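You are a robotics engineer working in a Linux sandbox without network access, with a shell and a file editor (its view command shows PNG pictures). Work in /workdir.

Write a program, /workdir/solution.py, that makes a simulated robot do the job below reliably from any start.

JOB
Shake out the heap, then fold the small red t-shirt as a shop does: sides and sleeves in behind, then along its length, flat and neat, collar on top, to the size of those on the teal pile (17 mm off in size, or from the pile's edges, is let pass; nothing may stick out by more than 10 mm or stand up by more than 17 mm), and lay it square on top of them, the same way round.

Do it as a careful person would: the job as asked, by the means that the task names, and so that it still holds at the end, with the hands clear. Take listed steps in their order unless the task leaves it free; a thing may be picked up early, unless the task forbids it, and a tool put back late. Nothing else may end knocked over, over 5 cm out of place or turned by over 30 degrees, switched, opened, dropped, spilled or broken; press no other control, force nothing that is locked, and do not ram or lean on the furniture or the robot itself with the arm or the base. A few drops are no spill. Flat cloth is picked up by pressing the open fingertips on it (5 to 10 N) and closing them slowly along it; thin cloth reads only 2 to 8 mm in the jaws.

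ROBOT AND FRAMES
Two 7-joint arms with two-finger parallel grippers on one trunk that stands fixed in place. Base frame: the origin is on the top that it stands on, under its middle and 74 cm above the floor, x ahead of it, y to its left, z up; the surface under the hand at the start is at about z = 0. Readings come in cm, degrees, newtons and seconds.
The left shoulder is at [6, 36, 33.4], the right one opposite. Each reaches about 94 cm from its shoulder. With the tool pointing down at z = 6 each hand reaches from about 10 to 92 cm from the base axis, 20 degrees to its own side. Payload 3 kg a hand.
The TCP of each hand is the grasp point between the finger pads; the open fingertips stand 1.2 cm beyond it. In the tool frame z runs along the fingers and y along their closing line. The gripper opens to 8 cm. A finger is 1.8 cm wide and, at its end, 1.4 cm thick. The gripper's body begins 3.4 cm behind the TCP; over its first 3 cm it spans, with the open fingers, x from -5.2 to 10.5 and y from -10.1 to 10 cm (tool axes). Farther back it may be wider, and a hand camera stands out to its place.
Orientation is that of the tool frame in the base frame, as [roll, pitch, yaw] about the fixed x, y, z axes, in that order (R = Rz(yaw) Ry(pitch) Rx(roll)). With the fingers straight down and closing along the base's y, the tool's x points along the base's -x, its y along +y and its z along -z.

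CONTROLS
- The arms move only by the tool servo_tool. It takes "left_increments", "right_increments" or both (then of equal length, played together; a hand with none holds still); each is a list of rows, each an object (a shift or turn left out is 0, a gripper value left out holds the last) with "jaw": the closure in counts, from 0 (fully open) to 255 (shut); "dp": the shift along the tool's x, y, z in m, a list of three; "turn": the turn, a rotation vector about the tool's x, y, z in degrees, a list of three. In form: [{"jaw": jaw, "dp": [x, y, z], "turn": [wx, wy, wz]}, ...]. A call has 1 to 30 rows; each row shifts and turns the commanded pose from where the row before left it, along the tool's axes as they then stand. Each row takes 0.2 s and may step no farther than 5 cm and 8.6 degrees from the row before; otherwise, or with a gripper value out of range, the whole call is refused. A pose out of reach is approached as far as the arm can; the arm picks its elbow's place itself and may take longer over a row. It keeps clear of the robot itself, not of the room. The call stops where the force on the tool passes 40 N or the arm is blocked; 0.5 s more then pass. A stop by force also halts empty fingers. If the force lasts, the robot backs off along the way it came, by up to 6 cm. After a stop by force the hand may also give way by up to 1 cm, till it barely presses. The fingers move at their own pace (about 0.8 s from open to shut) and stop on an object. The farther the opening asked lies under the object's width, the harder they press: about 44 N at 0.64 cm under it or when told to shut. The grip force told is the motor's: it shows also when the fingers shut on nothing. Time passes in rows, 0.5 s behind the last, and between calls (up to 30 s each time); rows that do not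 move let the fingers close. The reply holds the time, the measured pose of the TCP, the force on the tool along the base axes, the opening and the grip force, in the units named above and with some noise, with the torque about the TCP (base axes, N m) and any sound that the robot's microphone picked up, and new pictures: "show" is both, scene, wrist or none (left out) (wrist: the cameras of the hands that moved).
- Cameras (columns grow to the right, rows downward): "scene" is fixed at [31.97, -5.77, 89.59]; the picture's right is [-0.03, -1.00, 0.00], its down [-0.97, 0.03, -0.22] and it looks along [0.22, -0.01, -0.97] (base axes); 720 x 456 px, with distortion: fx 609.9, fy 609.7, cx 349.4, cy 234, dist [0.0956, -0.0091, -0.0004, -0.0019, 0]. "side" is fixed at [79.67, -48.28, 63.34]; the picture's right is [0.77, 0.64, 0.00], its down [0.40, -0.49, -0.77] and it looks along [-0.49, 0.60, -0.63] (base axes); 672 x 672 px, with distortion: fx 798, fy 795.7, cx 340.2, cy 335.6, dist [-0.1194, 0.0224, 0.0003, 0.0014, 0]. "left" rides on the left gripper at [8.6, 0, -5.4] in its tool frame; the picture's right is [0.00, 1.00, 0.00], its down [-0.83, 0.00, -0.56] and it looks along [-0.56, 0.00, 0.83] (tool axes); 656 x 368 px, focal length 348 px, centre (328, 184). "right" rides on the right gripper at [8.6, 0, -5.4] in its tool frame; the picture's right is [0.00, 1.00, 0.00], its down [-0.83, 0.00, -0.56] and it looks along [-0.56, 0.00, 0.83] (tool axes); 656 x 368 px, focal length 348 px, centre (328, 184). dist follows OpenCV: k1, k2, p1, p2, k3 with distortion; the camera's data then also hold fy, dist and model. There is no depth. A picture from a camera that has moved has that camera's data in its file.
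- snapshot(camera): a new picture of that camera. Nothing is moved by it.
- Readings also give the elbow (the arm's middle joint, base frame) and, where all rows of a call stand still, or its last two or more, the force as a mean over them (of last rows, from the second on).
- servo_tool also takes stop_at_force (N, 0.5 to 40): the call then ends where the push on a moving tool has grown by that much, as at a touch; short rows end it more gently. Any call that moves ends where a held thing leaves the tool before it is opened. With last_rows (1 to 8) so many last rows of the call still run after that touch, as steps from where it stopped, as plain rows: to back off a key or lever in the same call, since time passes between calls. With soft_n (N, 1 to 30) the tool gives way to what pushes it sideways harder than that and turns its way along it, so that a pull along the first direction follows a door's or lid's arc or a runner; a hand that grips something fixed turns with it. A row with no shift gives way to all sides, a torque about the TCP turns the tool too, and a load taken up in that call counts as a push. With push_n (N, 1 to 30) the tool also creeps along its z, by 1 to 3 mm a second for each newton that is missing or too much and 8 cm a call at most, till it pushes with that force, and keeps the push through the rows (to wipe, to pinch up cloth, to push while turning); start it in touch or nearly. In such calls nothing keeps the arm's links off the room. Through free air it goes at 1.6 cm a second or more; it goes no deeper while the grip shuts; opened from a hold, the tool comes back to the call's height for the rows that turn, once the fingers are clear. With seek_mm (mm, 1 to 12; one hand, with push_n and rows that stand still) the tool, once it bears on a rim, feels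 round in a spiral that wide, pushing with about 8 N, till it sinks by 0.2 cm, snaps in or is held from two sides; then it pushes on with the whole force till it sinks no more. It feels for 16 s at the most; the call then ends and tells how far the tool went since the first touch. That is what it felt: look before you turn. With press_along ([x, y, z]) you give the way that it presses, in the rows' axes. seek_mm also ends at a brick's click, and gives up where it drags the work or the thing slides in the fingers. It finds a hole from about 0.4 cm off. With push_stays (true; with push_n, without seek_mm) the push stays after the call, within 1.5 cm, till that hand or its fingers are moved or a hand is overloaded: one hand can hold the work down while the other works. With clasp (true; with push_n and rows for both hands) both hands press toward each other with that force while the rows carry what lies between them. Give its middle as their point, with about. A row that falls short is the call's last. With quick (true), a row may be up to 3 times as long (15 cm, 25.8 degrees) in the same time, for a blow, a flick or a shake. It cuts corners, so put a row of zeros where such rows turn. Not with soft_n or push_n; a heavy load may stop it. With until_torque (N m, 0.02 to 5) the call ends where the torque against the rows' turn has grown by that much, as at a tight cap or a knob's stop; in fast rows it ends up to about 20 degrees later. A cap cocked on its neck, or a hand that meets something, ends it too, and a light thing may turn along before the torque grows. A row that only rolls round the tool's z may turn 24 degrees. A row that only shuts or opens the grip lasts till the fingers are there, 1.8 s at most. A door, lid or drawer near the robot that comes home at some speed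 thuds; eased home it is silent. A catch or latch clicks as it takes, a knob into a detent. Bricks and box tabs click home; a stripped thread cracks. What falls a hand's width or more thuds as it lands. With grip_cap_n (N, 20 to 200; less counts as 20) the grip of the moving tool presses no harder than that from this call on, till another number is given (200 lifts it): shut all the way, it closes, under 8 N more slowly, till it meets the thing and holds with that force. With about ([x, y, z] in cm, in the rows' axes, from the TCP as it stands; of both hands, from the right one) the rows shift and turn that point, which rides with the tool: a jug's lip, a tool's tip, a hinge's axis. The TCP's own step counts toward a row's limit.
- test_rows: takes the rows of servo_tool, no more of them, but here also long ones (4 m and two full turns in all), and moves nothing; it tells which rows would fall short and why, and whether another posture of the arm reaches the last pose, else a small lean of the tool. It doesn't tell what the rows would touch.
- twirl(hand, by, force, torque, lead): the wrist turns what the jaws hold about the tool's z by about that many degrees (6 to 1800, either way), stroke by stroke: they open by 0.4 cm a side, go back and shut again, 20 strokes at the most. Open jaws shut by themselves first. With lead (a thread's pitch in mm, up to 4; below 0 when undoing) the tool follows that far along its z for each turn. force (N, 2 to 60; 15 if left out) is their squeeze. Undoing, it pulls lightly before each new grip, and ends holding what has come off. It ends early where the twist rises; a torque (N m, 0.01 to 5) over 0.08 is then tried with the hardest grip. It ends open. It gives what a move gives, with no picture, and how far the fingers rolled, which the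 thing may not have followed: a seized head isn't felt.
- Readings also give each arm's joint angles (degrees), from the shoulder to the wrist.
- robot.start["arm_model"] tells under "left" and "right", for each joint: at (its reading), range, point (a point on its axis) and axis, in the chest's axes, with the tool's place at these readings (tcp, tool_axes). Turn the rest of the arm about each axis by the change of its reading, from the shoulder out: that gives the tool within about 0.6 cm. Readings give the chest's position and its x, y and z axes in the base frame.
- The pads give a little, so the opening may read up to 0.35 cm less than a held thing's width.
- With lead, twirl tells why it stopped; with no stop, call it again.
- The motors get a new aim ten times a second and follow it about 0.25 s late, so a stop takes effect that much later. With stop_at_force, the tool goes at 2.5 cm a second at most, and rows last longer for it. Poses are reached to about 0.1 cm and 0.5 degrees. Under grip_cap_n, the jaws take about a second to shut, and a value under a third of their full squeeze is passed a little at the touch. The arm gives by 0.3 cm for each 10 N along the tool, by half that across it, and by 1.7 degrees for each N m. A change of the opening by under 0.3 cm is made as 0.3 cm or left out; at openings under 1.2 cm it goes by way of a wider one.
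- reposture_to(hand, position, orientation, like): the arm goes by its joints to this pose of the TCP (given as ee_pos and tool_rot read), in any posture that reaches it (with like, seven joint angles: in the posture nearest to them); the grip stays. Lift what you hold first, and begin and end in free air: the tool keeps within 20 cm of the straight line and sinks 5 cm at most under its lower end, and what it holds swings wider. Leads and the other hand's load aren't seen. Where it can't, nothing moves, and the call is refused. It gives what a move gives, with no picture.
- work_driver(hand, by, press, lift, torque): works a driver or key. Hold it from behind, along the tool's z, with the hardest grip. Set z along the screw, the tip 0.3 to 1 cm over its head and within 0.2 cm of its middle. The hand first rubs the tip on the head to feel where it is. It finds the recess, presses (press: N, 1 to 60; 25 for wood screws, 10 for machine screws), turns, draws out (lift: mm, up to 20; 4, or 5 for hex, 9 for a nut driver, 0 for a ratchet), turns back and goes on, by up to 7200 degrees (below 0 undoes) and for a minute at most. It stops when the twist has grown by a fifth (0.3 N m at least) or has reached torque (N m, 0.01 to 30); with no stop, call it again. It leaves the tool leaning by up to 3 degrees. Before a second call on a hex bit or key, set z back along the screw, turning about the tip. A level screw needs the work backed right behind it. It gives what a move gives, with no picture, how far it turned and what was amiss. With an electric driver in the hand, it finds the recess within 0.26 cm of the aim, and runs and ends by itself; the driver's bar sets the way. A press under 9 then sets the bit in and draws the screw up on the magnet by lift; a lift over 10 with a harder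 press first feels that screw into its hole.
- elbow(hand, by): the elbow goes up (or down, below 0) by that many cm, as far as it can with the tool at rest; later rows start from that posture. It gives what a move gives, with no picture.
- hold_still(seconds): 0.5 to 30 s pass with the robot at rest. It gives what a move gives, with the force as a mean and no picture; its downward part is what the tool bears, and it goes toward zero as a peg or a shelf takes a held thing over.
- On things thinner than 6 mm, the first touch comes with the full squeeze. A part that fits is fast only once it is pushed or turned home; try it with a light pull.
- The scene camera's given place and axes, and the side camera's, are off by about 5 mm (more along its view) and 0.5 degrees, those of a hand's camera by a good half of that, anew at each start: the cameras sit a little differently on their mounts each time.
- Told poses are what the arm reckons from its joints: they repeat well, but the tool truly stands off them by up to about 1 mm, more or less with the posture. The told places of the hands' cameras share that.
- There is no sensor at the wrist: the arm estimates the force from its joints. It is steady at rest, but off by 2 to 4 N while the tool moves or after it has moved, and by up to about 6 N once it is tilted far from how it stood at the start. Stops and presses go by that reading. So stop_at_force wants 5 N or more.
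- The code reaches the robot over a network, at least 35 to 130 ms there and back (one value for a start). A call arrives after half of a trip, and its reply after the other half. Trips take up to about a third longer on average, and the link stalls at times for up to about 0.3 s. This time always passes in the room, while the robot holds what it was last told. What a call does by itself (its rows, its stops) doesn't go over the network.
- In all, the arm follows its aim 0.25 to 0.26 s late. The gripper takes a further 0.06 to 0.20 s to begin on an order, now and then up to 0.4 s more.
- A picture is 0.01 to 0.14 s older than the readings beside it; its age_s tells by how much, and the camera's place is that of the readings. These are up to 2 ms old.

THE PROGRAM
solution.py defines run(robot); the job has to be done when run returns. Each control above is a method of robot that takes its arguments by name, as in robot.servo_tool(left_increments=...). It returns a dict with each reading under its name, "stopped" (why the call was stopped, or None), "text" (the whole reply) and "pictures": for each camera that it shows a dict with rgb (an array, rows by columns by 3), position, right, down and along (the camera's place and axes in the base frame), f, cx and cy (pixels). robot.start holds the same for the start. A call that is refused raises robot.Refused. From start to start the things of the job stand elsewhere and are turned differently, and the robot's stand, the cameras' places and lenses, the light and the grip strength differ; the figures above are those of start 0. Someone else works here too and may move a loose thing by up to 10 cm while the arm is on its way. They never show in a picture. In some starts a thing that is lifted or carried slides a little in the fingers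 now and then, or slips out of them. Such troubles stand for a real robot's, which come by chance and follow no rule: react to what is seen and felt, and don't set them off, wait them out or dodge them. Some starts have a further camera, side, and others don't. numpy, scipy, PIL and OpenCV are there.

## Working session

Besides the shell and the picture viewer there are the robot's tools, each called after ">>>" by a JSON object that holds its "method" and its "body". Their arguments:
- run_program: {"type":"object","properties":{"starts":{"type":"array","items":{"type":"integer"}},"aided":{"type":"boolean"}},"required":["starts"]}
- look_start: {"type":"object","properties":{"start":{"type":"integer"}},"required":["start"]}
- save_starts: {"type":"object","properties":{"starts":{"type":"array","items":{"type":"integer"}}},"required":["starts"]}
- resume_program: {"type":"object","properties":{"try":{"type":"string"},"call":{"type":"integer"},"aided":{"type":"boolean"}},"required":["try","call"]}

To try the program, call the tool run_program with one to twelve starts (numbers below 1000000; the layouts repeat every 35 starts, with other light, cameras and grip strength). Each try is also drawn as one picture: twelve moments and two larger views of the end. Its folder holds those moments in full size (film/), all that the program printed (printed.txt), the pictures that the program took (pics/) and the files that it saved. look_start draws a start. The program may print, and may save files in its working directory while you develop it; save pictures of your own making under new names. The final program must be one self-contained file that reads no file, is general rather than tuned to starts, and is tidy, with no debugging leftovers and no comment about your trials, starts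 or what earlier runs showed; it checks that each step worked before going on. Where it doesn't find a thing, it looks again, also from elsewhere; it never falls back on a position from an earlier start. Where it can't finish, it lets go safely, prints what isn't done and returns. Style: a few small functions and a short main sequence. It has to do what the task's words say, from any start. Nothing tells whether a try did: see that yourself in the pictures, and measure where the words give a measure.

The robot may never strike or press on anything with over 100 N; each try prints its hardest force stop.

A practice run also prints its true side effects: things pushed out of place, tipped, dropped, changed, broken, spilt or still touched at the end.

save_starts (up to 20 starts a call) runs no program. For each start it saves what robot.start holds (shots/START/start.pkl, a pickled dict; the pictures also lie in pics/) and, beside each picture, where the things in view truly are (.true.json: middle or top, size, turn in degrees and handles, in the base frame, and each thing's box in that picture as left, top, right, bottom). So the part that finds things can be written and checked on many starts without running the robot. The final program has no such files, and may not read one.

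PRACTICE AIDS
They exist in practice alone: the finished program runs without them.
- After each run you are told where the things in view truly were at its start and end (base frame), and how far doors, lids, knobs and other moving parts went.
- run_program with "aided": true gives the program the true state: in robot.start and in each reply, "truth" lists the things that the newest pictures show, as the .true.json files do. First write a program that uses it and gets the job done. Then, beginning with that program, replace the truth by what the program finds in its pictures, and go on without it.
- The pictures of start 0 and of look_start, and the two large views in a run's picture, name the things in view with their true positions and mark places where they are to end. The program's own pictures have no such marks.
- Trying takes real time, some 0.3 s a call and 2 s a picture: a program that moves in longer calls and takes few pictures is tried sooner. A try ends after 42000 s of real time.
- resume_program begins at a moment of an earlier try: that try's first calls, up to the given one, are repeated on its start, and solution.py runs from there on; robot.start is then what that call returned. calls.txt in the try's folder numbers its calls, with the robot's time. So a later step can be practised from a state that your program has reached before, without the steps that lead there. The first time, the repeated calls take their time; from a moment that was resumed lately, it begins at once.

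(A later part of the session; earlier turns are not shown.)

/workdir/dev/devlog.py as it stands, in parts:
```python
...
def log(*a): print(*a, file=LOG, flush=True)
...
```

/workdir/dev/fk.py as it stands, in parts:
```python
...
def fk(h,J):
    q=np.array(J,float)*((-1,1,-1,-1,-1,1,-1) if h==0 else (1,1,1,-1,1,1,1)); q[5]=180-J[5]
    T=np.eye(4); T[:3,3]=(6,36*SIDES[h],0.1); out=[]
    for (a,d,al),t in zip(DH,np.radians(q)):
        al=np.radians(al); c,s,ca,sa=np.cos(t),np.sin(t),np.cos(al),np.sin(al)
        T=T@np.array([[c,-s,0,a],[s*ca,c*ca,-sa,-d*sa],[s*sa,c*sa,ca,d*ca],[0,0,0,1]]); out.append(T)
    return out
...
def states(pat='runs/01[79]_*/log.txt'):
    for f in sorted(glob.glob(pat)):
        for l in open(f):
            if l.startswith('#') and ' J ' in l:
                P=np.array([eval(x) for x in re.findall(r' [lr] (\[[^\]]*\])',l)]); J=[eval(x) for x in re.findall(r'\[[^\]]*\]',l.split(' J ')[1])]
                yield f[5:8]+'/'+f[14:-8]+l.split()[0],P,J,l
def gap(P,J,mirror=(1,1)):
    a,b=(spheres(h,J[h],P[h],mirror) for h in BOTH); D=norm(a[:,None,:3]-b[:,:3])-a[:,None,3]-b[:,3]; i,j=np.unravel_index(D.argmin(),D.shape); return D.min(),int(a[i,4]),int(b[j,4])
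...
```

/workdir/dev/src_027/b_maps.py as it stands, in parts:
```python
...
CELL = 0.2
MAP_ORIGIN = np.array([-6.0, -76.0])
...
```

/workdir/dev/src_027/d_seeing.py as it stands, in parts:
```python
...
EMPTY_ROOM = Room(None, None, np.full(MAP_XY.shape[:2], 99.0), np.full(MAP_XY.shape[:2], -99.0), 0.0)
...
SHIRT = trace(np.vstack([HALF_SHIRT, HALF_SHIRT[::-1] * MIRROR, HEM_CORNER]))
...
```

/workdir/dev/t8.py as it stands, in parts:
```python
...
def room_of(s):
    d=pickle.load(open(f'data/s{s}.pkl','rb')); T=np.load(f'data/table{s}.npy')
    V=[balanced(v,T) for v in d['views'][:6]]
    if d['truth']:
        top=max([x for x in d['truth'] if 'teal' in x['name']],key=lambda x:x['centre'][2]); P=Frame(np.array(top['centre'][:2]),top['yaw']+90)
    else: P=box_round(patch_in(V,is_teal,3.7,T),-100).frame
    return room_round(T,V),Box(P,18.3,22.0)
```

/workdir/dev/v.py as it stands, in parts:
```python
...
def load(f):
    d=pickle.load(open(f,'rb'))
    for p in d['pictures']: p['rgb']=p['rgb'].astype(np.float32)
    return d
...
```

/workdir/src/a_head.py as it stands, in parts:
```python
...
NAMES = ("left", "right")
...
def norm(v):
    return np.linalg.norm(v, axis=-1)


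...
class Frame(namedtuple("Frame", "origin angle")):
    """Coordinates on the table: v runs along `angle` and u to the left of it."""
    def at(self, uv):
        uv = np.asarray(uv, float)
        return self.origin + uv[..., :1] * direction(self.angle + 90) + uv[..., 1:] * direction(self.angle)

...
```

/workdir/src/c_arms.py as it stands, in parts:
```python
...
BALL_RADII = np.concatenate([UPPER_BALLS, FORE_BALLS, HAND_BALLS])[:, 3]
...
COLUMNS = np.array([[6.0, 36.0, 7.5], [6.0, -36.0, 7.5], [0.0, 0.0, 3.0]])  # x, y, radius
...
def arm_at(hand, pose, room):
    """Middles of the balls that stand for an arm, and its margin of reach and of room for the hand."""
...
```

```bash
cd /workdir && grep -h LOOK runs/028_start70/log.txt | tail -2 | cut -c1-1500; cat shots/0/pics/*scene*.true.json 2>/dev/null | head -c 3000; ls shots/0 shots/0/pics
```

```text
LOOK 9 pile call 169 {'name': 'small red t-shirt', 'centre': [54.8, 25.8, 6.3], 'corners': [[40.7, 22.4, 4.7], [60.0, 14.9, 7.8], [66.6, 30.9, 5.7], [46.9, 38.7, 4.1]], 'top_z': 8.6, 'own_corners': [[46.8, 23.5, 5.0], [49.5, 29.7, 4.8], [48.8, 24.7, 6.7], [51.9, 29.9, 6.3]], 'lies_open': 0.29, 'neck': [42.8, 30.8, 3.5]}
LOOK 10 pile call 181 {'name': 'small red t-shirt', 'centre': [54.7, 25.8, 5.9], 'corners': [[40.5, 22.3, 4.5], [61.3, 15.0, 6.4], [66.5, 31.9, 5.9], [46.6, 38.6, 4.0]], 'top_z': 7.9, 'own_corners': [[46.3, 23.4, 4.8], [49.1, 29.7, 4.8], [48.4, 24.4, 6.1], [51.8, 29.7, 5.7]], 'lies_open': 0.31, 'neck': [42.7, 30.6, 3.1]}
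{"time_s": 0.0, "things": [{"name": "small red t-shirt", "centre": [55.9, -9.7, 3.1], "corners": [[47.3, -15.7, 0.5], [65.7, -17.5, 1.9], [64.8, -7.6, 7.4], [48.8, 0.8, 0.2]], "top_z": 10.1, "own_corners": [[59.1, -8.6, 0.8], [56.6, -7.9, 0.1], [50.1, -1.1, 0.1], [58.6, -19.7, 0.2]], "lies_open": 0.21, "neck": [51.5, -11.4, 0.2], "box": [300, 139, 440, 277]}, {"name": "folded teal t-shirt", "centre": [54.7, 26.7, 3.6], "size": [18.9, 22.9, 2.1], "yaw": 68.0, "tilt": 0, "foot_top_z": [2.6, 4.7], "box": [108, 178, 198, 308]}, {"name": "folded teal t-shirt", "centre": [53.8, 26.4, 1.5], "size": [18.9, 22.9, 2.1], "yaw": 65.0, "tilt": 0, "foot_top_z": [0.3, 2.7], "box": [105, 183, 205, 314]}, {"name": "t-shirt tray", "centre": [54.1, 26.5, 0.5], "size": [24.0, 27.0, 0.9], "yaw": 66.0, "tilt": 0, "foot_top_z": [0.0, 0.9], "box": [77, 168, 236, 348]}]}shots/0:
pics
start.pkl

shots/0/pics:
000_left.json
000_left.png
000_left.true.json
000_right.json
000_right.png
000_right.true.json
000_scene.json
000_scene.png
000_scene.true.json
000_side.json
000_side.png
000_side.true.json
```

```bash
cd /workdir && cat dev/e21.py; cat dev/t8.py; grep -h "NOTE\|PLAN\|TROUBLE" runs/028_start101/log.txt | cut -c1-330
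```

```text
import re
DH=[(0,33.3,0),(0,0,-90),(0,31.6,90),(8.25,0,90),(-8.25,38.4,-90),(0,0,90),(8.8,0,90)]
SPH={1:[(0,-7,0,6),(0,-3,0,6),(0,0,-12,6),(0,0,-17,6),(0,-4,-6,6)],2:[(0,0,3,6),(0,0,7,6),(0,-12,0,6),(0,-17,0,6),(0,-6,4,6)],3:[(0,0,-6,5),(0,0,-10,6),(8,6,0,5.5),(8,2,0,5.5)],4:[(0,0,2,5.5),(0,0,6,5.5),(-8,9.5,0,6),(-8,6,0,5.5)],
5:[(0,5.5,0,5),(0,8,0,5),(0,0,-22,6),(0,5,-18,5),(0,8,-14,3),(0,8.5,-11,3),(0,9,-8,3),(0,9.5,-5,3)],6:[(0,0,0,5),(8.5,3.5,0,5),(8.5,-1,0,4.8)],7:[(0,0,7,4.6)]}
def fk(h,J):
    q=np.array(J,float)*((-1,1,-1,-1,-1,1,-1) if h==0 else (1,1,1,-1,1,1,1)); q[5]=180-J[5]
    T=np.eye(4); T[:3,3]=(6,36*SIDES[h],0.1); out=[]
    for (a,d,al),t in zip(DH,np.radians(q)):
        al=np.radians(al); c,s,ca,sa=np.cos(t),np.sin(t),np.cos(al),np.sin(al)
        T=T@np.array([[c,-s,0,a],[s*ca,c*ca,-sa,-d*sa],[s*sa,c*sa,ca,d*ca],[0,0,0,1]]); out.append(T)
    return out
def spheres(h,J,pose,mirror=(1,1)):
    T=fk(h,J); S=[]
    for k,v in SPH.items():
        for x in v:
            p=np.array(x[:3],float); p[2 if k in (2,4,6) else 1]*=mirror[h]; S.append(np.r_[T[k-1][:3,:3]@p+T[k-1][:3,3],x[3],k])
    ax=tool_axes(pose)
    for x in [(0,y,z,3) for y in (-7,-3,3,7) for z in (-7.5,-10)]+[(8.6,0,-7,2.6)]: S.append(np.r_[pose[:3]+np.array(x[:3])@ax,x[3],8])
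    return np.array(S)
def states(pat='runs/01[79]_*/log.txt'):
    for f in sorted(glob.glob(pat)):
        for l in open(f):
            if l.startswith('#') and ' J ' in l:
                P=np.array([eval(x) for x in re.findall(r' [lr] (\[[^\]]*\])',l)]); J=[eval(x) for x in re.findall(r'\[[^\]]*\]',l.split(' J ')[1])]
                yield f[5:8]+'/'+f[14:-8]+l.split()[0],P,J,l
def gap(P,J,mirror=(1,1)):
    a,b=(spheres(h,J[h],P[h],mirror) for h in BOTH); D=norm(a[:,None,:3]-b[:,:3])-a[:,None,3]-b[:,3]; i,j=np.unravel_index(D.argmin(),D.shape); return D.min(),int(a[i,4]),int(b[j,4])
def azim(h,J,P):
    T=fk(h,J); w=T[5][:3,3]; top=T[6][:3,3]; return wrap(heading(w-top)-heading(SHOULDERS[h]-top)),norm(w-SHOULDERS[h])

def experiment(rig):
    global facing_hands
    k = claim(); x, y, ang = [(25, 0, -40), (22, 0, -30), (18, 0, -30), (25, -25, 45), (30, -22, 20), (25, -3, -20)][k % 6]; tilt = (0, 8)[k // 6]
    print((x, y, ang), tilt)
    def facing_hands(left, right, left_z, right_z, turn):
        inward = tilt * np.ones(left.shape[:-1])[..., None] * direction(turn - 90)
        return np.stack(np.broadcast_arrays(poses(left, left_z, turn - 90, inward), poses(right, right_z, turn + 90, -inward)), -2)
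    heap = np.array([t for t in rig.robot.truth if 'red' in t['name']][0]['centre'][:2])
    p = poses(np.array([heap + (0, 13), heap + (0, 13), (54, -45), (54, -45)]), np.array([18, 1, 1, 18]), 90)
    rig.jump(one_hand(1, p[0], EMPTY_ROOM), EMPTY_ROOM); rig.go(one_hand(1, p, EMPTY_ROOM), hands=(1,), opening=5)
    frame = Frame(np.array([x, y], float), ang)
    def rec():
        J = [rig.now[n + '_joint angles'] for n in NAMES]; P = rig.station()
        print('%.0f(%.0f,%.0f)' % (gap(P, J, (-1, 1))[0], *[-SIDES[h] * azim(h, J[h], P)[0] / 10 for h in BOTH]), end=' ')
    for splay in ((0, 0), (30, 40), (50, 80)):
        print('\n', splay, end=' ')
        for path in (length_fold_paths(frame, np.array([(6.8, 2.4), (-6.8, 2.4)]), 19.3)[0][:-1], abreast(frame, 6.8, 23 + 19 * np.array([0, 0.1, 0.5]), (1.5, 5, 14))[0]):
            try:
                above = moved(path[0], z=17); above[:, :2] += 4 * unit(above[:, :2] - above[::-1, :2])
                rig.jump(eased(above[None], EMPTY_ROOM)[0][0], EMPTY_ROOM)
                if splay[0]:
                    for h in BOTH: rig.reposture(h, moved(above, z=7)[h], splay)
                rig.go(moved(path[0], z=4), moved(path[0], z=1.2), opening=2); rec()
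                for part in (path[1:5], path[5:]):
                    if len(part): rig.go(part, step=2); rec()
            except (Trouble, rig.robot.Refused) as e: print('X', str(e).split(';')[0][-22:], end=' '); rec()
            print('|', end=' ')
import pickle, cv2, numpy as np, sys, time,os,glob
sys.path.insert(0,'dev')
np.set_printoptions(precision=1,suppress=True,linewidth=200)
exec(''.join(open(f).read() for f in sorted(glob.glob('src/[a-z]_*.py'))))
def room_of(s):
    d=pickle.load(open(f'data/s{s}.pkl','rb')); T=np.load(f'data/table{s}.npy')
    V=[balanced(v,T) for v in d['views'][:6]]
    if d['truth']:
        top=max([x for x in d['truth'] if 'teal' in x['name']],key=lambda x:x['centre'][2]); P=Frame(np.array(top['centre'][:2]),top['yaw']+90)
    else: P=box_round(patch_in(V,is_teal,3.7,T),-100).frame
    return room_round(T,V),Box(P,18.3,22.0)
NOTE PARAMS (0.7, 0.3) 0
PLAN [[2.88 [[37.5 -20] 90] 0 0] [2.88 [[37.5 -20] 90] 0 1] [2.4 [[50 -7.5] 140] 1 0] [2.36 [[45 12.5] -120] 1 1] [3.39 [[40 -20] 90] 0 0] [3.23 [[45 15] -110] 0 1] [3.47 [[37.5 5] -80] 1 0] [4.24 [[52.5 0] -140] 1 1] [2.23 [[42.5 -22.5] 100] 0 None] [2.1 [[47.5 12.5] -110] 1 None]]
NOTE survey 29 [2.91 23.9] top 10.1
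NOTE survey 55 [1.12 30.38] top 2.8
NOTE hem 55 [[1.95 2.6] 1 0 None [[42.5 -22.5] 100]] top 
NOTE flat 74 [0.54 [17.45 21.35]] top 2.6
NOTE neck 78 0.66 top 2.6
NOTE flat 93 [0.74 [18.7 25.8]] top 1.9
NOTE flat 103 [0.9 [18.75 25.7]] top 1.9
NOTE survey 115 [0.85 29.58] top 1.9
NOTE hem 115 [[2.4 2.32] 0 1 1 [[52.5 0] -140]] top 
NOTE survey 140 [0.56 30.35] top 4.1
NOTE hem 140 [[-0.63 4] 1 0 None [[42.5 -22.5] 100]] top 
NOTE flat 159 [0.3 [20 19.1]] top 2.5
NOTE neck 163 0.58 top 2.5
NOTE flat 178 [0.34 [20.85 21.35]] top 2.3
NOTE flat 193 [0.46 [21.2 21.45]] top 2.6
NOTE survey 205 [0.37 30.13] top 2.6
NOTE hem 205 [[0.18 1.38] 1 0 1 [[45 15] -110]] top 
TROUBLE the shirt does not come to lie flat clock: 464.0
```

```bash
cd /workdir && grep -h "NOTE" runs/021_start*/log.txt | grep -v "survey\|NOTE hem" | cut -c1-150 | head -90
```

```text
(no output)
```

```bash
cd /workdir && python dev/v.py 028 101 tags=survey,flat S=6 n=4 nomark=1; ls runs/028_start101 runs/028_start101/film; cat dev/e13.py | head -50; cat dev/e15.py
```

```text
runs/028_start101:
calls.txt
film
film.png
log.txt
look00.pkl
look01.pkl
look02.pkl
look03.pkl
look04.pkl
look05.pkl
look06.pkl
look07.pkl
look08.pkl
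look09.pkl
look10.pkl
look11.pkl
look12.pkl
pics
printed.txt
room.pkl
solution.py

runs/028_start101/film:
00_0s.png
01_50s.png
02_69s.png
03_93s.png
04_114s.png
05_146s.png
06_178s.png
07_224s.png
08_266s.png
09_336s.png
10_397s.png
11_464s.png
def side_grips(mask, frame, side, bite=2.2):
    uv = frame.local(MAP_XY[mask]); cuff = uv[np.argmax(side * uv[:, 0] - 0.15 * uv[:, 1])]
    hem_v = edge_of(mask, frame, (side * 12, 10), (0, -1))[1] + 1.3
    grips = np.array([edge_of(mask, frame, (0, hem_v + 1), (side, 0)) - (side * bite, 1), cuff - (side * 2.6, 0)]); log('GRIPS', grips)
    return grips
def drag(rig, room, frame, grips, side, by):
    way = direction(frame.angle + 90 * side); g = frame.at(grips[::-side])
    k = np.array([0, 0.15, 0.85, 1])[:, None]; z = np.array([0.5, 1.5, 1.5, 0.8])
    path = best_of(either_way(g[0] + by * k * way, g[1] + by * k * way, z, z, frame.angle - 90 * side), room)
    pinch(rig, room, path[0], 3.2, -way); rig.check_hold(BOTH)
    rig.go(path[1:], step=1.6); let_go(rig, way, 1.0)
def finish(rig, room, pile, look, frame, mask, P):
    top = 4.2
    L = frame.local(MAP_XY[mask])[:, 1].max()
    ends = np.array([edge_of(mask, frame, (side * 6.5, 10), (0, -1)) for side in SIDES]); log('ENDS', ends, L)
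    fold_over(rig, room, Frame(frame.at((0, L - 22)), frame.angle), frame.at(ends + (0, 2.4)), 3.6, 0.6, -1.0, P['lz'])
    mask = look('length', frame, 31, 42, 0.8)
    box = box_round(mask, frame.angle); log('BOX', box); f = box.frame
    print('packet', rig.robot.n, round(box.width, 1), round(box.length, 1), end='; ')
    ends = np.array([edge_of(mask, f, (side * 6.5, 0), (0, -1)) for side in SIDES]); v = ends[:, 1].mean() + P['tbite']; hang = box.length / 2 - v
    target = Frame(pile.frame.origin, pile.frame.angle + 180)
    lift = abreast(f, 6.5, v + hang * np.array([0, 0.1, 0.5, 0.9, 1]), np.array([1, 4, 0.6 * hang, hang, hang + 9]))
    put = abreast(target, 6.5, -v - np.array([hang + 3, hang + 3, hang / 2 + 3, 3, 0]), top + np.array([hang + 5, hang + 1, hang / 2 + 1, 2.6, 1.6]))
    (lift, m1), (put, m2) = eased(lift, room), eased(put, room); way = np.minimum(m1, m2).argmax(); log('TRANSFER', m1, m2)
    pinch(rig, room, lift[way, 0], P['tbite'] + 1.5, direction(f.angle), 1.0, 1.5); rig.check_hold(BOTH)
    rig.go(lift[way, 1:], step=2.5); rig.check_hold(BOTH)
    rig.travel(put[way, 0], room, hang + 9, step=3); rig.go(put[way, 1:], step=1.6); rig.check_hold(BOTH)
    let_go(rig, direction(target.angle), 0.5, 4)
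    look('pile', target, 0, 42, top + 0.6)
    save(rig, 'slant', opposite_views(rig, room, np.r_[target.origin, top], target.angle + 45, 36, 50), frame=tuple(target))
def experiment(rig):
    run, call = which(rig, [('012_start11', 43), ('012_start0', 43), ('012_start1', 42)])
    room, pile, frame, mask = restore(run, 1); look = looker(rig, room)
    frame = fitted(mask, frame, BODY); log('FRAME', frame)
    first = 1 if lookup(room.free_depth, frame.at((30, 30))) > lookup(room.free_depth, frame.at((-30, 30))) else -1
    for side in (first, -first):
        drag(rig, room, frame, side_grips(mask, frame, side), side, 11)
        frame = Frame(frame.at((side * 11, 0)), frame.angle)
        mask = look(f'drag{side}', frame, 21, 60); frame = fitted(mask, frame, BODY); log('FRAME', frame)
    for k, side in enumerate((first, -first)):
        fold_over(rig, room, Frame(frame.at((side * 9.2, 0)), frame.angle - 90 * side), frame.at(side_grips(mask, frame, side)), 3.2, 0.75, 0.4, 1.2 + 0.4 * k)
        mask = look(f'side{side}', frame, 21, 60)
    finish(rig, room, pile, look, frame, mask, dict(lz=2.2, tbite=3))
def J(rig): return [np.rint(rig.now[h + '_joint angles']).astype(int).tolist() for h in NAMES], [np.rint(rig.now[h + '_elbow']).astype(int).tolist() for h in NAMES]
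def repost(rig, hand, pose):
    axes = tool_axes(pose); h = heading(pose[:2] - SHOULDERS[hand, :2])
    like = [-SIDES[hand] * h, 0, 0, 125, 0, 55, SIDES[hand] * (pose[3] - h)]
    try:
        c = rig.now['clock']
        rig.now = rig.robot.reposture_to(hand=NAMES[hand], position=(pose[:3] - TIP * axes[2]).tolist(), orientation=Rotation.from_matrix(axes.T).as_euler('xyz', degrees=True).tolist(), like=[float(x) for x in like])
        print('repost', hand, pose.round(), np.round(like), round(rig.now['clock'] - c, 1), J(rig), rig.now['stopped'])
    except rig.robot.Refused as e: print('refused', hand, pose.round(), str(e)[:200])
def experiment(rig):
    room, pile, frame, mask = restore('012_start11', 1)
    print({k: [(j['range']) for j in v['joints']] if isinstance(v, dict) and 'joints' in v else str(v)[:900] for k, v in (rig.now.get('arm_model') or {}).items()})
    print(rig.station().round(), J(rig))
    first = rig.station()
    goal = np.array([[16, -4, 18, -30, 0, 0], [40, -22, 18, 150, 0, 0]], float)
    for k in np.linspace(0, 1, 9)[1:]:
        try: rig.go(first + k * (goal - first))
        except Trouble as e: print(e, rig.now['text'][:0]); break
        print(rig.station()[:, :4].round().tolist(), J(rig))
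    for hand in BOTH: repost(rig, hand, rig.pose(hand))
    for hand in BOTH: repost(rig, hand, goal[hand])
    for hand in (1, 0): repost(rig, hand, parked(room)[hand])
    for pose in ([30, 0, 45, -30, -7, 3], [47, -8, 45, -210, 7, -3], [14, -7, 14, -30, 0, 0], [12, -12, 14, -30, 0, 0]): repost(rig, 0, np.array(pose, float))
    print(rig.now['text'])
```

View /workdir/viz/a.jpg

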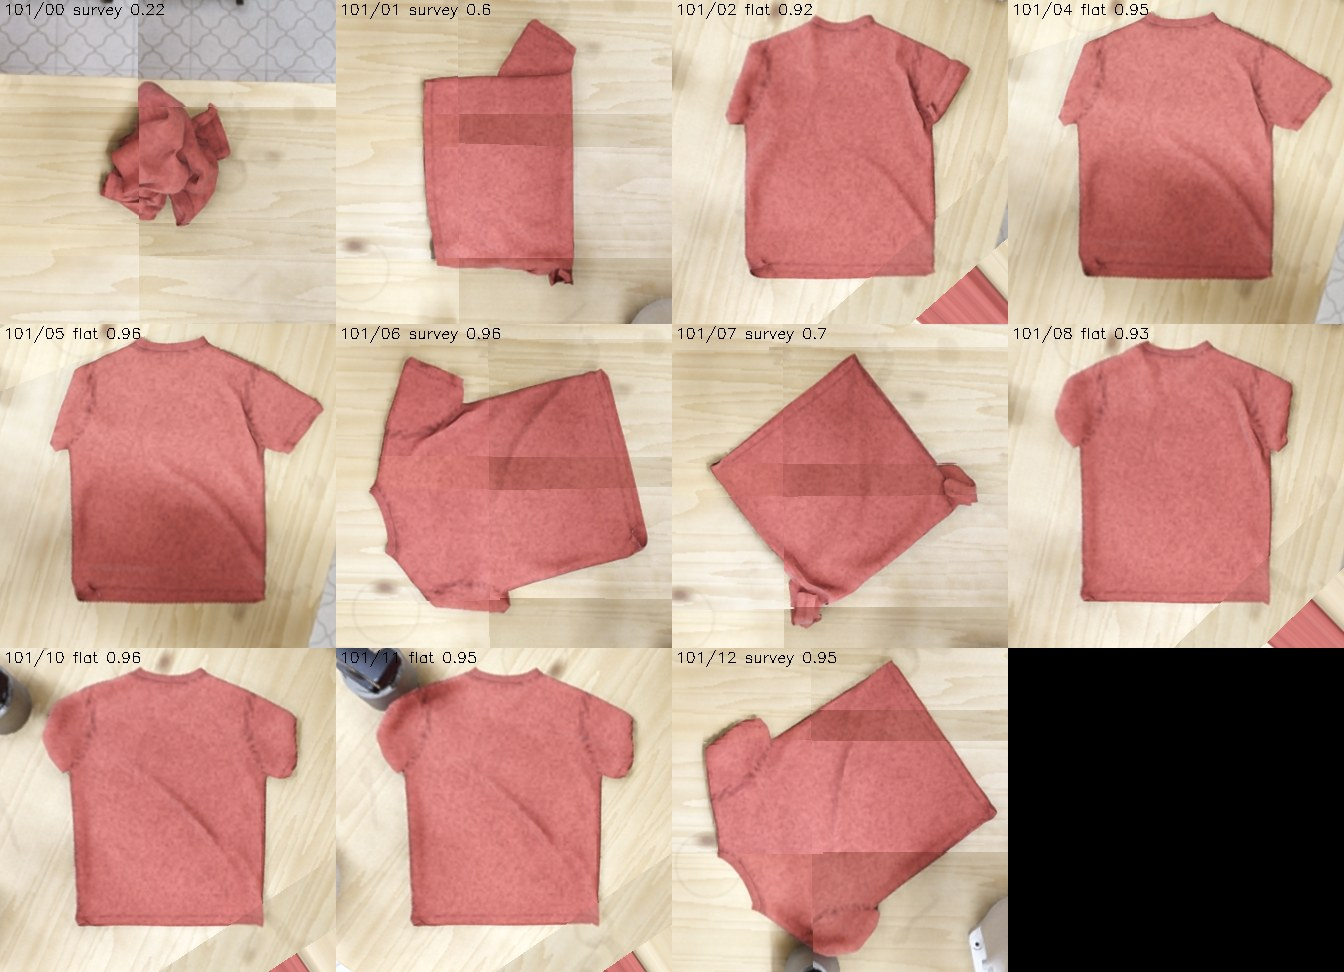

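```bash
cd /workdir && for s in 74 86; do n=$(grep -c '^#' runs/028_start$s/log.txt); grep '^#' runs/028_start$s/log.txt | tail -3 | sed -e 's/real [0-9]* //; s/, /,/g; s/F\[[^]]*\]//g' | cut -c1-330; grep "PILE\|PLAN" runs/028_start$s/log.txt | cut -c1-400; done; cat > dev/t21.py <<'E'
exec(open('/workdir/dev/fk.py').read())
D=[]
for n,P,J,l in states('runs/028_*/log.txt'):
    for h in BOTH:
        e=arm_at(h,P[h],EMPTY_ROOM)[0][3:5].mean(0); D.append(np.r_[e,J[2+h],'repos' in l,h])
D=np.array(D); d=D[:,3:6]-D[:,:3]
for nm,m in (('all',D[:,0]>-99),('model x<6',D[:,0]<6),('model 0..6',(D[:,0]<6)&(D[:,0]>0)),('6..12',(D[:,0]<12)&(D[:,0]>6))):
    print(nm,m.sum(),np.percentile(d[m,0],(0,1,5,50,95,100)))
print(np.percentile(D[:,3],(0,0.5,1,2,5,10,25)),np.percentile(D[:,0],(0,0.5,1,2,5,10,25)))
import glob
E=np.array([[pickle.load(open(f,'rb'))[h+'_elbow'] for h in NAMES] for f in glob.glob('shots/*/start.pkl')]); print(E[...,0].min(0),E[...,0].max(0))
E
python dev/t21.py
```

```text
#9 clk 7.7 l [42.0,20.0,47.0,-0.1,-45.1,-0.0]  g8.0 r [42.0,-20.0,47.0,-0.1,-23.2,0.1]  g8.0 None ['hand','position','orientation','like'] 0 repos J [18,0,-2,97,14,126,20] [46,-16,-23,110,4,105,25] E [14,34,65] [7,-39,66]
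#10 clk 9.4 l [42.0,20.0,47.0,0.0,-45.1,-0.1]  g8.0 r [42.0,-20.0,47.0,-0.1,-45.0,-0.1]  g8.0 None ['hand','position','orientation','like'] 0 repos J [18,0,-2,97,14,126,20] [21,0,-6,97,14,126,20] E [14,34,65] [14,-34,65]
#13 clk 12.9 l [19.5,13.4,40.7,13.0,-1.2,10.5]  g8.0 r [41.9,-19.8,47.1,-0.1,-45.0,-0.2]  g8.0 stopped (left hand): the arm was blocked (upper arm on somet ['hand','position','orientation','like'] 0 repos J [57,-48,4,146,-2,92,72] [22,0,-5,97,14,126,20] E [-4,51,61] [14,-34,65]
#156 clk 363.0 l [50.5,-12.8,2.1,-82.5,2.9,-19.9]  g0.72 r [52.0,-24.5,2.5,97.7,-0.2,0.2]  g0.43 None [] 1 servo J [36,42,13,111,20,11,-58] [12,24,2,141,-2,16,-82] E [27,19,51] [26,-32,59]
#159 clk 367.1 l [62.3,-11.3,28.9,-82.5,2.4,-19.7]  g0.71 r [63.7,-23.0,28.9,97.6,0.1,-0.1]  g0.43 None [] 16 servo J [30,28,9,90,13,50,-52] [9,9,4,112,-1,59,-84] E [24,24,58] [19,-33,63]
#160 clk 372.7 l [23.4,8.5,28.7,-50.9,14.6,2.5]  g0.7 r [30.7,-1.9,30.8,126.9,-0.0,0.2]  g0.42 stopped in row 24 (left hand): the arm was blocked (upper ar [] 26 servo J [41,-46,25,164,5,54,6] [31,-23,22,143,10,59,-81] E [-10,45,61] [0,-36,66]
PILE [[[31.68 15.83] 222] 18.27 21.89]
PLAN [[2.64 [[50 -35] 90] 0 0] [4.6 [[32.5 -32.5] 30] 0 1] [4.56 [[65 -20] -160] 1 0] [1.36 [[42.5 2.5] -70] 1 1] [4.6 [[37.5 -27.5] 20] 0 0] [2.61 [[40 -5] -60] 0 1] [2.77 [[52.5 -5] -80] 1 0] [4.6 [[75 -17.5] -160] 1 1] [1.47 [[30 -22.5] 10] 0 None] [-0.38 [[60 -2.5] -140] 1 None]]
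all 2622 [-24.3 -10.5  -2.9   0.1   3.2  12.6]
model x<6 973 [-24.3 -12.7  -8.3  -0.1   1.9  12.6]
model 0..6 803 [-24.3 -13.3  -9.    0.    2.2  12.6]
6..12 467 [-7.4 -4.  -1.5  0.6  4.3 11.2]
[-19.   -9.9  -8.   -4.   -2.    0.    2. ] [-2.9 -1.9 -1.8 -1.8 -1.7  1.7  2.6]
[-0.9 -6.7] [24.1 26.8]
```

```bash
cd /workdir && python - <<'E'
import cv2,glob,numpy as np
ims=[cv2.imread(sorted(glob.glob(f'runs/028_start{s}/film/*.png'))[-1]) for s in (74,86)]
print([i.shape for i in ims]); cv2.imwrite('viz/a.jpg',np.hstack([cv2.resize(i,(640,int(640*i.shape[0]/i.shape[1]))) for i in ims]))
E
```

```text
[(400, 640, 3), (400, 640, 3)]
```

View /workdir/viz/a.jpg

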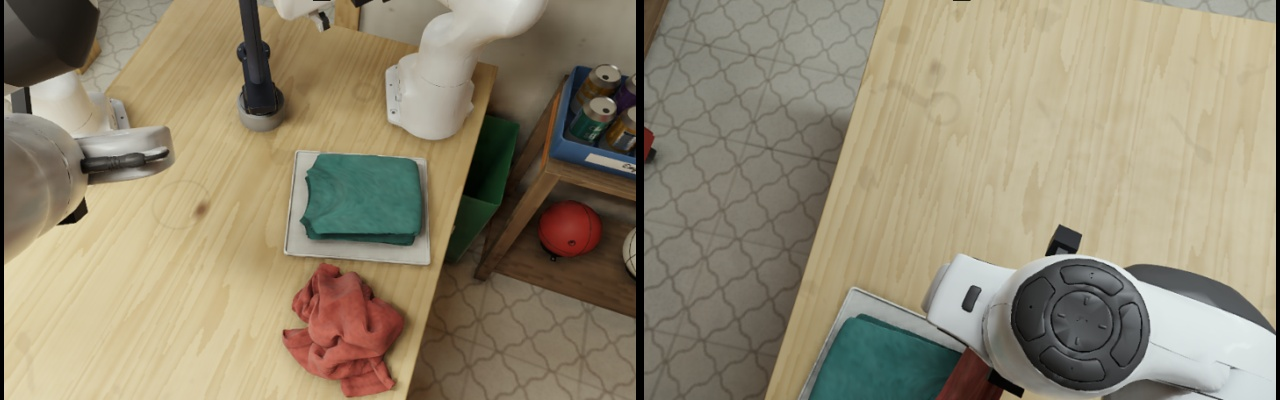

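```bash
cd /workdir && grep '^#\|REFUSED\|PLAN\|PILE' runs/028_start82/log.txt | (head -12 | grep "PLAN\|PILE"; true) | cut -c1-420; grep 'PLAN' runs/028_start82/log.txt | cut -c 250-420; grep '^#\|REFUSED' runs/028_start82/log.txt | tail -12 | sed -e 's/real [0-9]* //; s/, /,/g; s/F\[[^]]*\]//g' -e "s/\['hand','position','orientation','like'\] 0 //" | cut -c1-260; cat > dev/lay.py <<'E'
"""lay.py : sheet of all layouts with table, pile and planned frames"""
exec(open('dev/t8.py').read())
ims=[]
for s in map(int,sys.argv[1:]):
    room,pile=room_of(s); im=np.full(room.table.shape+(3,),70,np.uint8); im[room.table]=(150,190,210); im[room.pile_depth>1.2]=(130,130,0)
    px=lambda p:tuple(((np.asarray(p)-MAP_ORIGIN)/CELL).astype(int)[::-1].tolist())
    for c in COLUMNS: cv2.circle(im,px(c[:2]),int(c[2]/CELL),(255,255,255),-1)
    cv2.arrowedLine(im,px(pile.frame.at((0,-8))),px(pile.frame.at((0,10))),(255,255,255),5,tipLength=0.3)
    f=f'data/plans{s}.pkl'
    if os.path.exists(f):
        for (m,fr,w),col in zip(pickle.load(open(f,'rb')),((0,0,255),(255,0,0))):
            cv2.polylines(im,[np.array([px(p) for p in Frame(*fr).at(SHIRT)])],True,col,4)
    im=cv2.resize(im[::-1,::-1],None,fx=0.3,fy=0.3,interpolation=cv2.INTER_AREA); cv2.putText(im,str(s),(3,16),0,0.6,(0,255,255),2); ims.append(im)
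n=6; ims+=[ims[0]*0]*(-len(ims)%n); cv2.imwrite('viz/a.jpg',np.vstack([np.hstack(ims[i:i+n]) for i in range(0,len(ims),n)]))
E
python dev/lay.py $(seq 0 32) 34
```

```text
PILE [[[50.72 39.39] 198] 18.53 21.91]
PLAN [[2.88 [[37.5 -20] 90] 0 0] [3.5 [[30 -15] 20] 0 1] [3.15 [[55 -2.5] -150] 1 0] [2.54 [[35 7.5] -70] 1 1] [4.49 [[32.5 -27.5] 50] 0 0] [3.23 [[45 12.5] -90] 0 1] [3.47 [[37.5 5] -80] 1 0] [4.58 [[50 2.5] -120] 1 1] [2.1 [[25 -25] 50] 0 None] [2.1 [[47.5 12.5] -110] 1 None]]
.1 [[47.5 12.5] -110] 1 None]]
#135 clk 295.4 l [48.8,-7.8,49.9,-174.2,8.0,0.8]  g0.0 r [34.0,-32.7,15.9,141.8,-20.4,16.3]  g2.43 None repos J [48,7,0,85,-6,84,-126] [-12,-17,11,162,22,58,-159] E [14,27,64] [5,-34,66]
REFUSED 136 reposture_to left [ 16.4 -18.8  17.2] it found no way there; nothing moved
REFUSED 137 reposture_to left [ 16.4 -18.8  17.2] it found no way there; nothing moved
#138 clk 298.8 l [38.2,63.0,32.0,-45.0,-0.0,-0.0]  g0.0 r [34.0,-32.7,15.9,141.7,-20.3,16.3]  g2.43 None repos J [-38,-22,-2,142,-1,60,-84] [-12,-17,11,162,22,58,-159] E [2,34,66] [5,-34,66]
REFUSED 139 reposture_to left [ 16.4 -18.8  17.2] it found no way there; nothing moved
#140 clk 302.2 l [38.2,63.0,32.0,-45.1,-0.0,-0.0]  g0.0 r [48.0,-36.0,32.0,45.1,-0.2,0.2]  g2.43 None repos J [-38,-22,-2,142,-1,60,-84] [0,-22,0,142,0,60,-45] E [2,34,66] [2,-36,66]
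#141 clk 306.6 l [16.4,-18.8,16.0,-38.3,-0.0,0.3]  g0.0 r [48.0,-36.0,32.0,45.1,-0.2,0.2]  g2.43 None repos J [85,15,-6,125,2,41,40] [0,-22,0,142,0,60,-45] E [8,20,62] [2,-36,66]
REFUSED 142 reposture_to right [ 34.3 -33.1  17. ] it found no way there; nothing moved
#143 clk 307.9 l [16.3,-18.8,16.0,-38.3,-0.0,0.3]  g0.0 r [41.9,-22.0,44.0,90.2,0.0,-0.1]  g2.43 None repos J [85,15,-5,125,2,41,40] [22,-32,0,132,0,80,-69] E [8,20,62] [-3,-40,65]
#144 clk 312.2 l [38.1,63.0,32.0,-44.9,0.0,0.0]  g0.0 r [42.0,-22.0,44.0,89.9,-0.1,0.0]  g2.43 None repos J [-38,-22,-2,142,-1,60,-84] [21,-31,0,132,0,80,-69] E [2,34,66] [-3,-39,65]
#145 clk 315.0 l [38.1,63.0,32.0,-44.9,0.0,0.0]  g0.0 r [33.9,-32.7,15.8,141.6,-20.2,16.0]  g2.43 None repos J [-38,-22,-2,142,-1,60,-84] [-12,-17,11,162,21,58,-159] E [2,34,66] [5,-34,66]
REFUSED 146 reposture_to left [ 16.4 -18.8  17.2] it found no way there; nothing moved
```

View /workdir/viz/a.jpg

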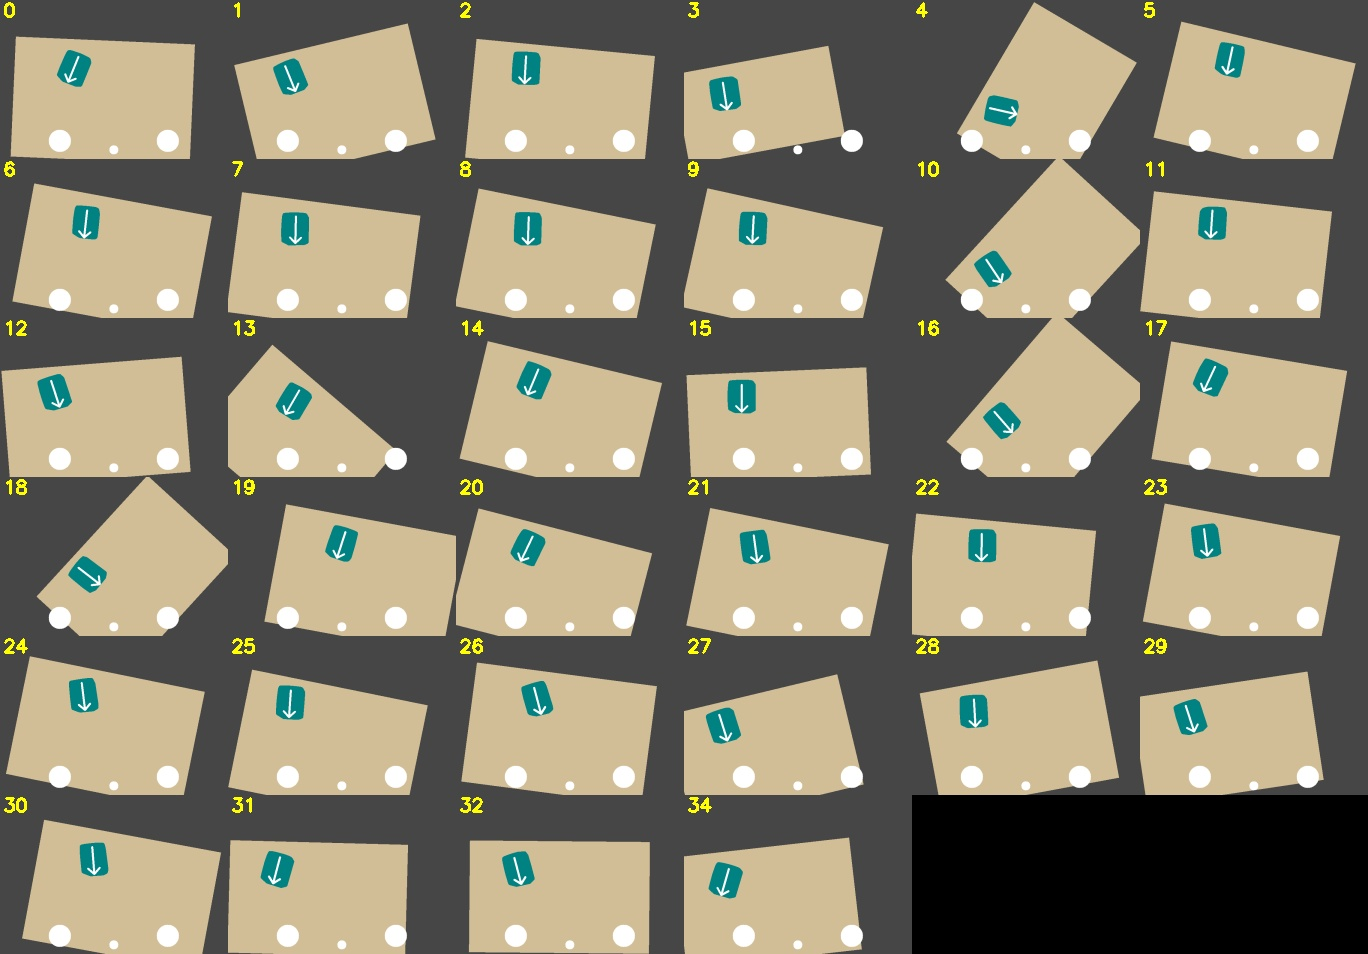

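```bash
cd /workdir && cat > dev/t22.py <<'E'
exec(open('/workdir/dev/fk.py').read())
P=np.array([[16.4,-18.8,16.0,-38.3,-0.0,0.3],[34.0,-32.7,15.9,141.8,-20.4,16.3]])
a,b=(arm_at(h,P[h],EMPTY_ROOM) for h in BOTH); D=norm(a[0][:,None]-b[0])-BALL_RADII-BALL_RADII[:,None]; print(a[1],b[1],D.min(),np.unravel_index(D.argmin(),D.shape),gap(P,[[85,15,-6,125,2,41,40],[-12,-17,11,162,22,58,-159]],(-1,1)))
G=[]
for n,P,J,l in states('runs/028_*/log.txt'):
    if 'repos' in l:
        a,b=(arm_at(h,P[h],EMPTY_ROOM) for h in BOTH); D=norm(a[0][:,None]-b[0])-BALL_RADII-BALL_RADII[:,None]; G.append((round(D.min(),1),tuple(map(int,np.unravel_index(D.argmin(),D.shape))),n))
print([(float(a),b,c) for a,b,c in sorted(G)[:14]])
E
python dev/t22.py; grep -c REFUSED runs/028_*/log.txt; grep -h '^#' runs/028_start84/log.txt | tail -5 | sed -e 's/real [0-9]* //; s/, /,/g; s/F\[[^]]*\]//g' | cut -c1-260;  grep -h '^#' runs/028_start100/log.txt | tail -4 | sed -e 's/real [0-9]* //; s/, /,/g; s/F\[[^]]*\]//g' | cut -c1-260
```

```text
2.0398383292409745 5.005818075369124 1.2994267980893506 (np.int64(15), np.int64(0)) (np.float64(0.975718028507929), 8, 2)
[(1.5, (15, 0), '028/82#141'), (1.7, (14, 9), '028/72#164'), (2.2, (11, 11), '028/72#87'), (2.4, (9, 11), '028/87#106'), (2.7, (11, 6), '028/86#101'), (2.9, (15, 0), '028/82#143'), (3.0, (9, 6), '028/72#154'), (3.0, (12, 11), '028/72#181'), (3.1, (6, 11), '028/87#78'), (3.1, (15, 6), '028/82#87'), (3.2, (6, 11), '028/70#102'), (3.2, (11, 6), '028/86#87'), (3.2, (11, 14), '028/75#30'), (3.3, (13, 9), '028/86#132')]
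runs/028_start100/log.txt:0
runs/028_start101/log.txt:0
runs/028_start70/log.txt:0
runs/028_start72/log.txt:0
runs/028_start74/log.txt:0
runs/028_start75/log.txt:0
runs/028_start78/log.txt:0
runs/028_start82/log.txt:5
runs/028_start84/log.txt:0
runs/028_start86/log.txt:0
runs/028_start87/log.txt:0
runs/028_start94/log.txt:0
#63 clk 138.3 l [52.1,-5.6,47.0,-120.2,0.2,0.5]  g0.26 r [38.5,-28.8,47.1,60.1,-31.3,6.4]  g0.26 None [] 22 servo J [164,-36,-95,79,-37,96,-57] [2,-19,3,115,10,114,-54] E [27,33,58] [3,-36,66]
#64 clk 139.2 l [52.1,-5.6,47.0,-120.2,0.1,0.4]  g0.26 r [38.5,-28.8,47.0,60.1,-31.3,6.4]  g0.26 None ['hand','by'] 0 elbow J [164,-36,-95,79,-37,96,-57] [2,-19,3,115,10,114,-54] E [27,33,58] [3,-36,66]
#65 clk 140.3 l [52.7,-4.4,47.0,-120.2,-0.1,-0.0]  g0.26 r [37.9,-29.9,47.0,59.6,-31.1,6.8]  g0.26 None ['stop_at_force'] 3 servo J [161,-36,-94,80,-36,96,-58] [1,-20,2,116,10,115,-55] E [27,34,58] [3,-36,66]
#66 clk 141.3 l [53.4,-4.9,47.4,-120.2,-0.1,-0.0]  g0.26 r [42.3,-32.3,49.0,59.7,-31.6,7.0]  g0.26 None ['quick'] 8 servo J [164,-41,-92,76,-42,99,-56] [0,-12,0,105,8,118,-57] E [28,34,57] [7,-36,66]
#67 clk 142.5 l [58.7,-7.6,45.2,-120.0,15.2,-3.6]  g0.26 r [47.4,-35.2,45.5,60.2,-17.3,3.9]  g0.26 None [] 26 servo J [164,-43,-93,82,-55,84,-54] [-1,-14,0,112,4,100,-61] E [29,34,56] [6,-36,66]
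#116 clk 235.5 l [32.8,5.9,0.3,-129.8,0.1,-0.1]  g0.3 r [15.7,-14.7,0.6,50.2,-16.4,-20.0]  g0.29 stopped in row 7 (right hand): the force on the tool passed  [] 9 servo J [50,22,-1,152,3,6,-84] [32,15,26,165,-7,27,15] E [19,21,60] [17,-25,62]
#117 clk 236.3 l [32.8,5.9,1.2,-129.8,0.1,-0.1]  g0.3 r [15.7,-14.7,1.5,50.2,-16.4,-20.0]  g0.29 None [] 1 servo J [50,20,-1,153,2,7,-83] [30,13,28,165,-4,29,13] E [18,22,60] [16,-26,63]
#118 clk 239.5 l [40.7,-0.6,40.0,-129.8,0.0,-0.0]  g0.3 r [23.4,-21.4,40.1,50.2,24.0,-38.2]  g0.29 None [] 13 servo J [47,-10,0,118,0,72,-83] [23,-64,38,155,-12,91,-10] E [8,34,66] [-19,-42,53]
#119 clk 242.1 l [44.0,-4.1,47.0,-117.5,-3.8,-8.3]  g0.3 r [31.2,-27.9,46.9,62.1,4.3,-54.7]  g0.29 None [] 28 servo J [45,-4,-1,102,9,79,-75] [10,-43,31,139,-29,104,-35] E [10,32,66] [-11,-35,61]
```

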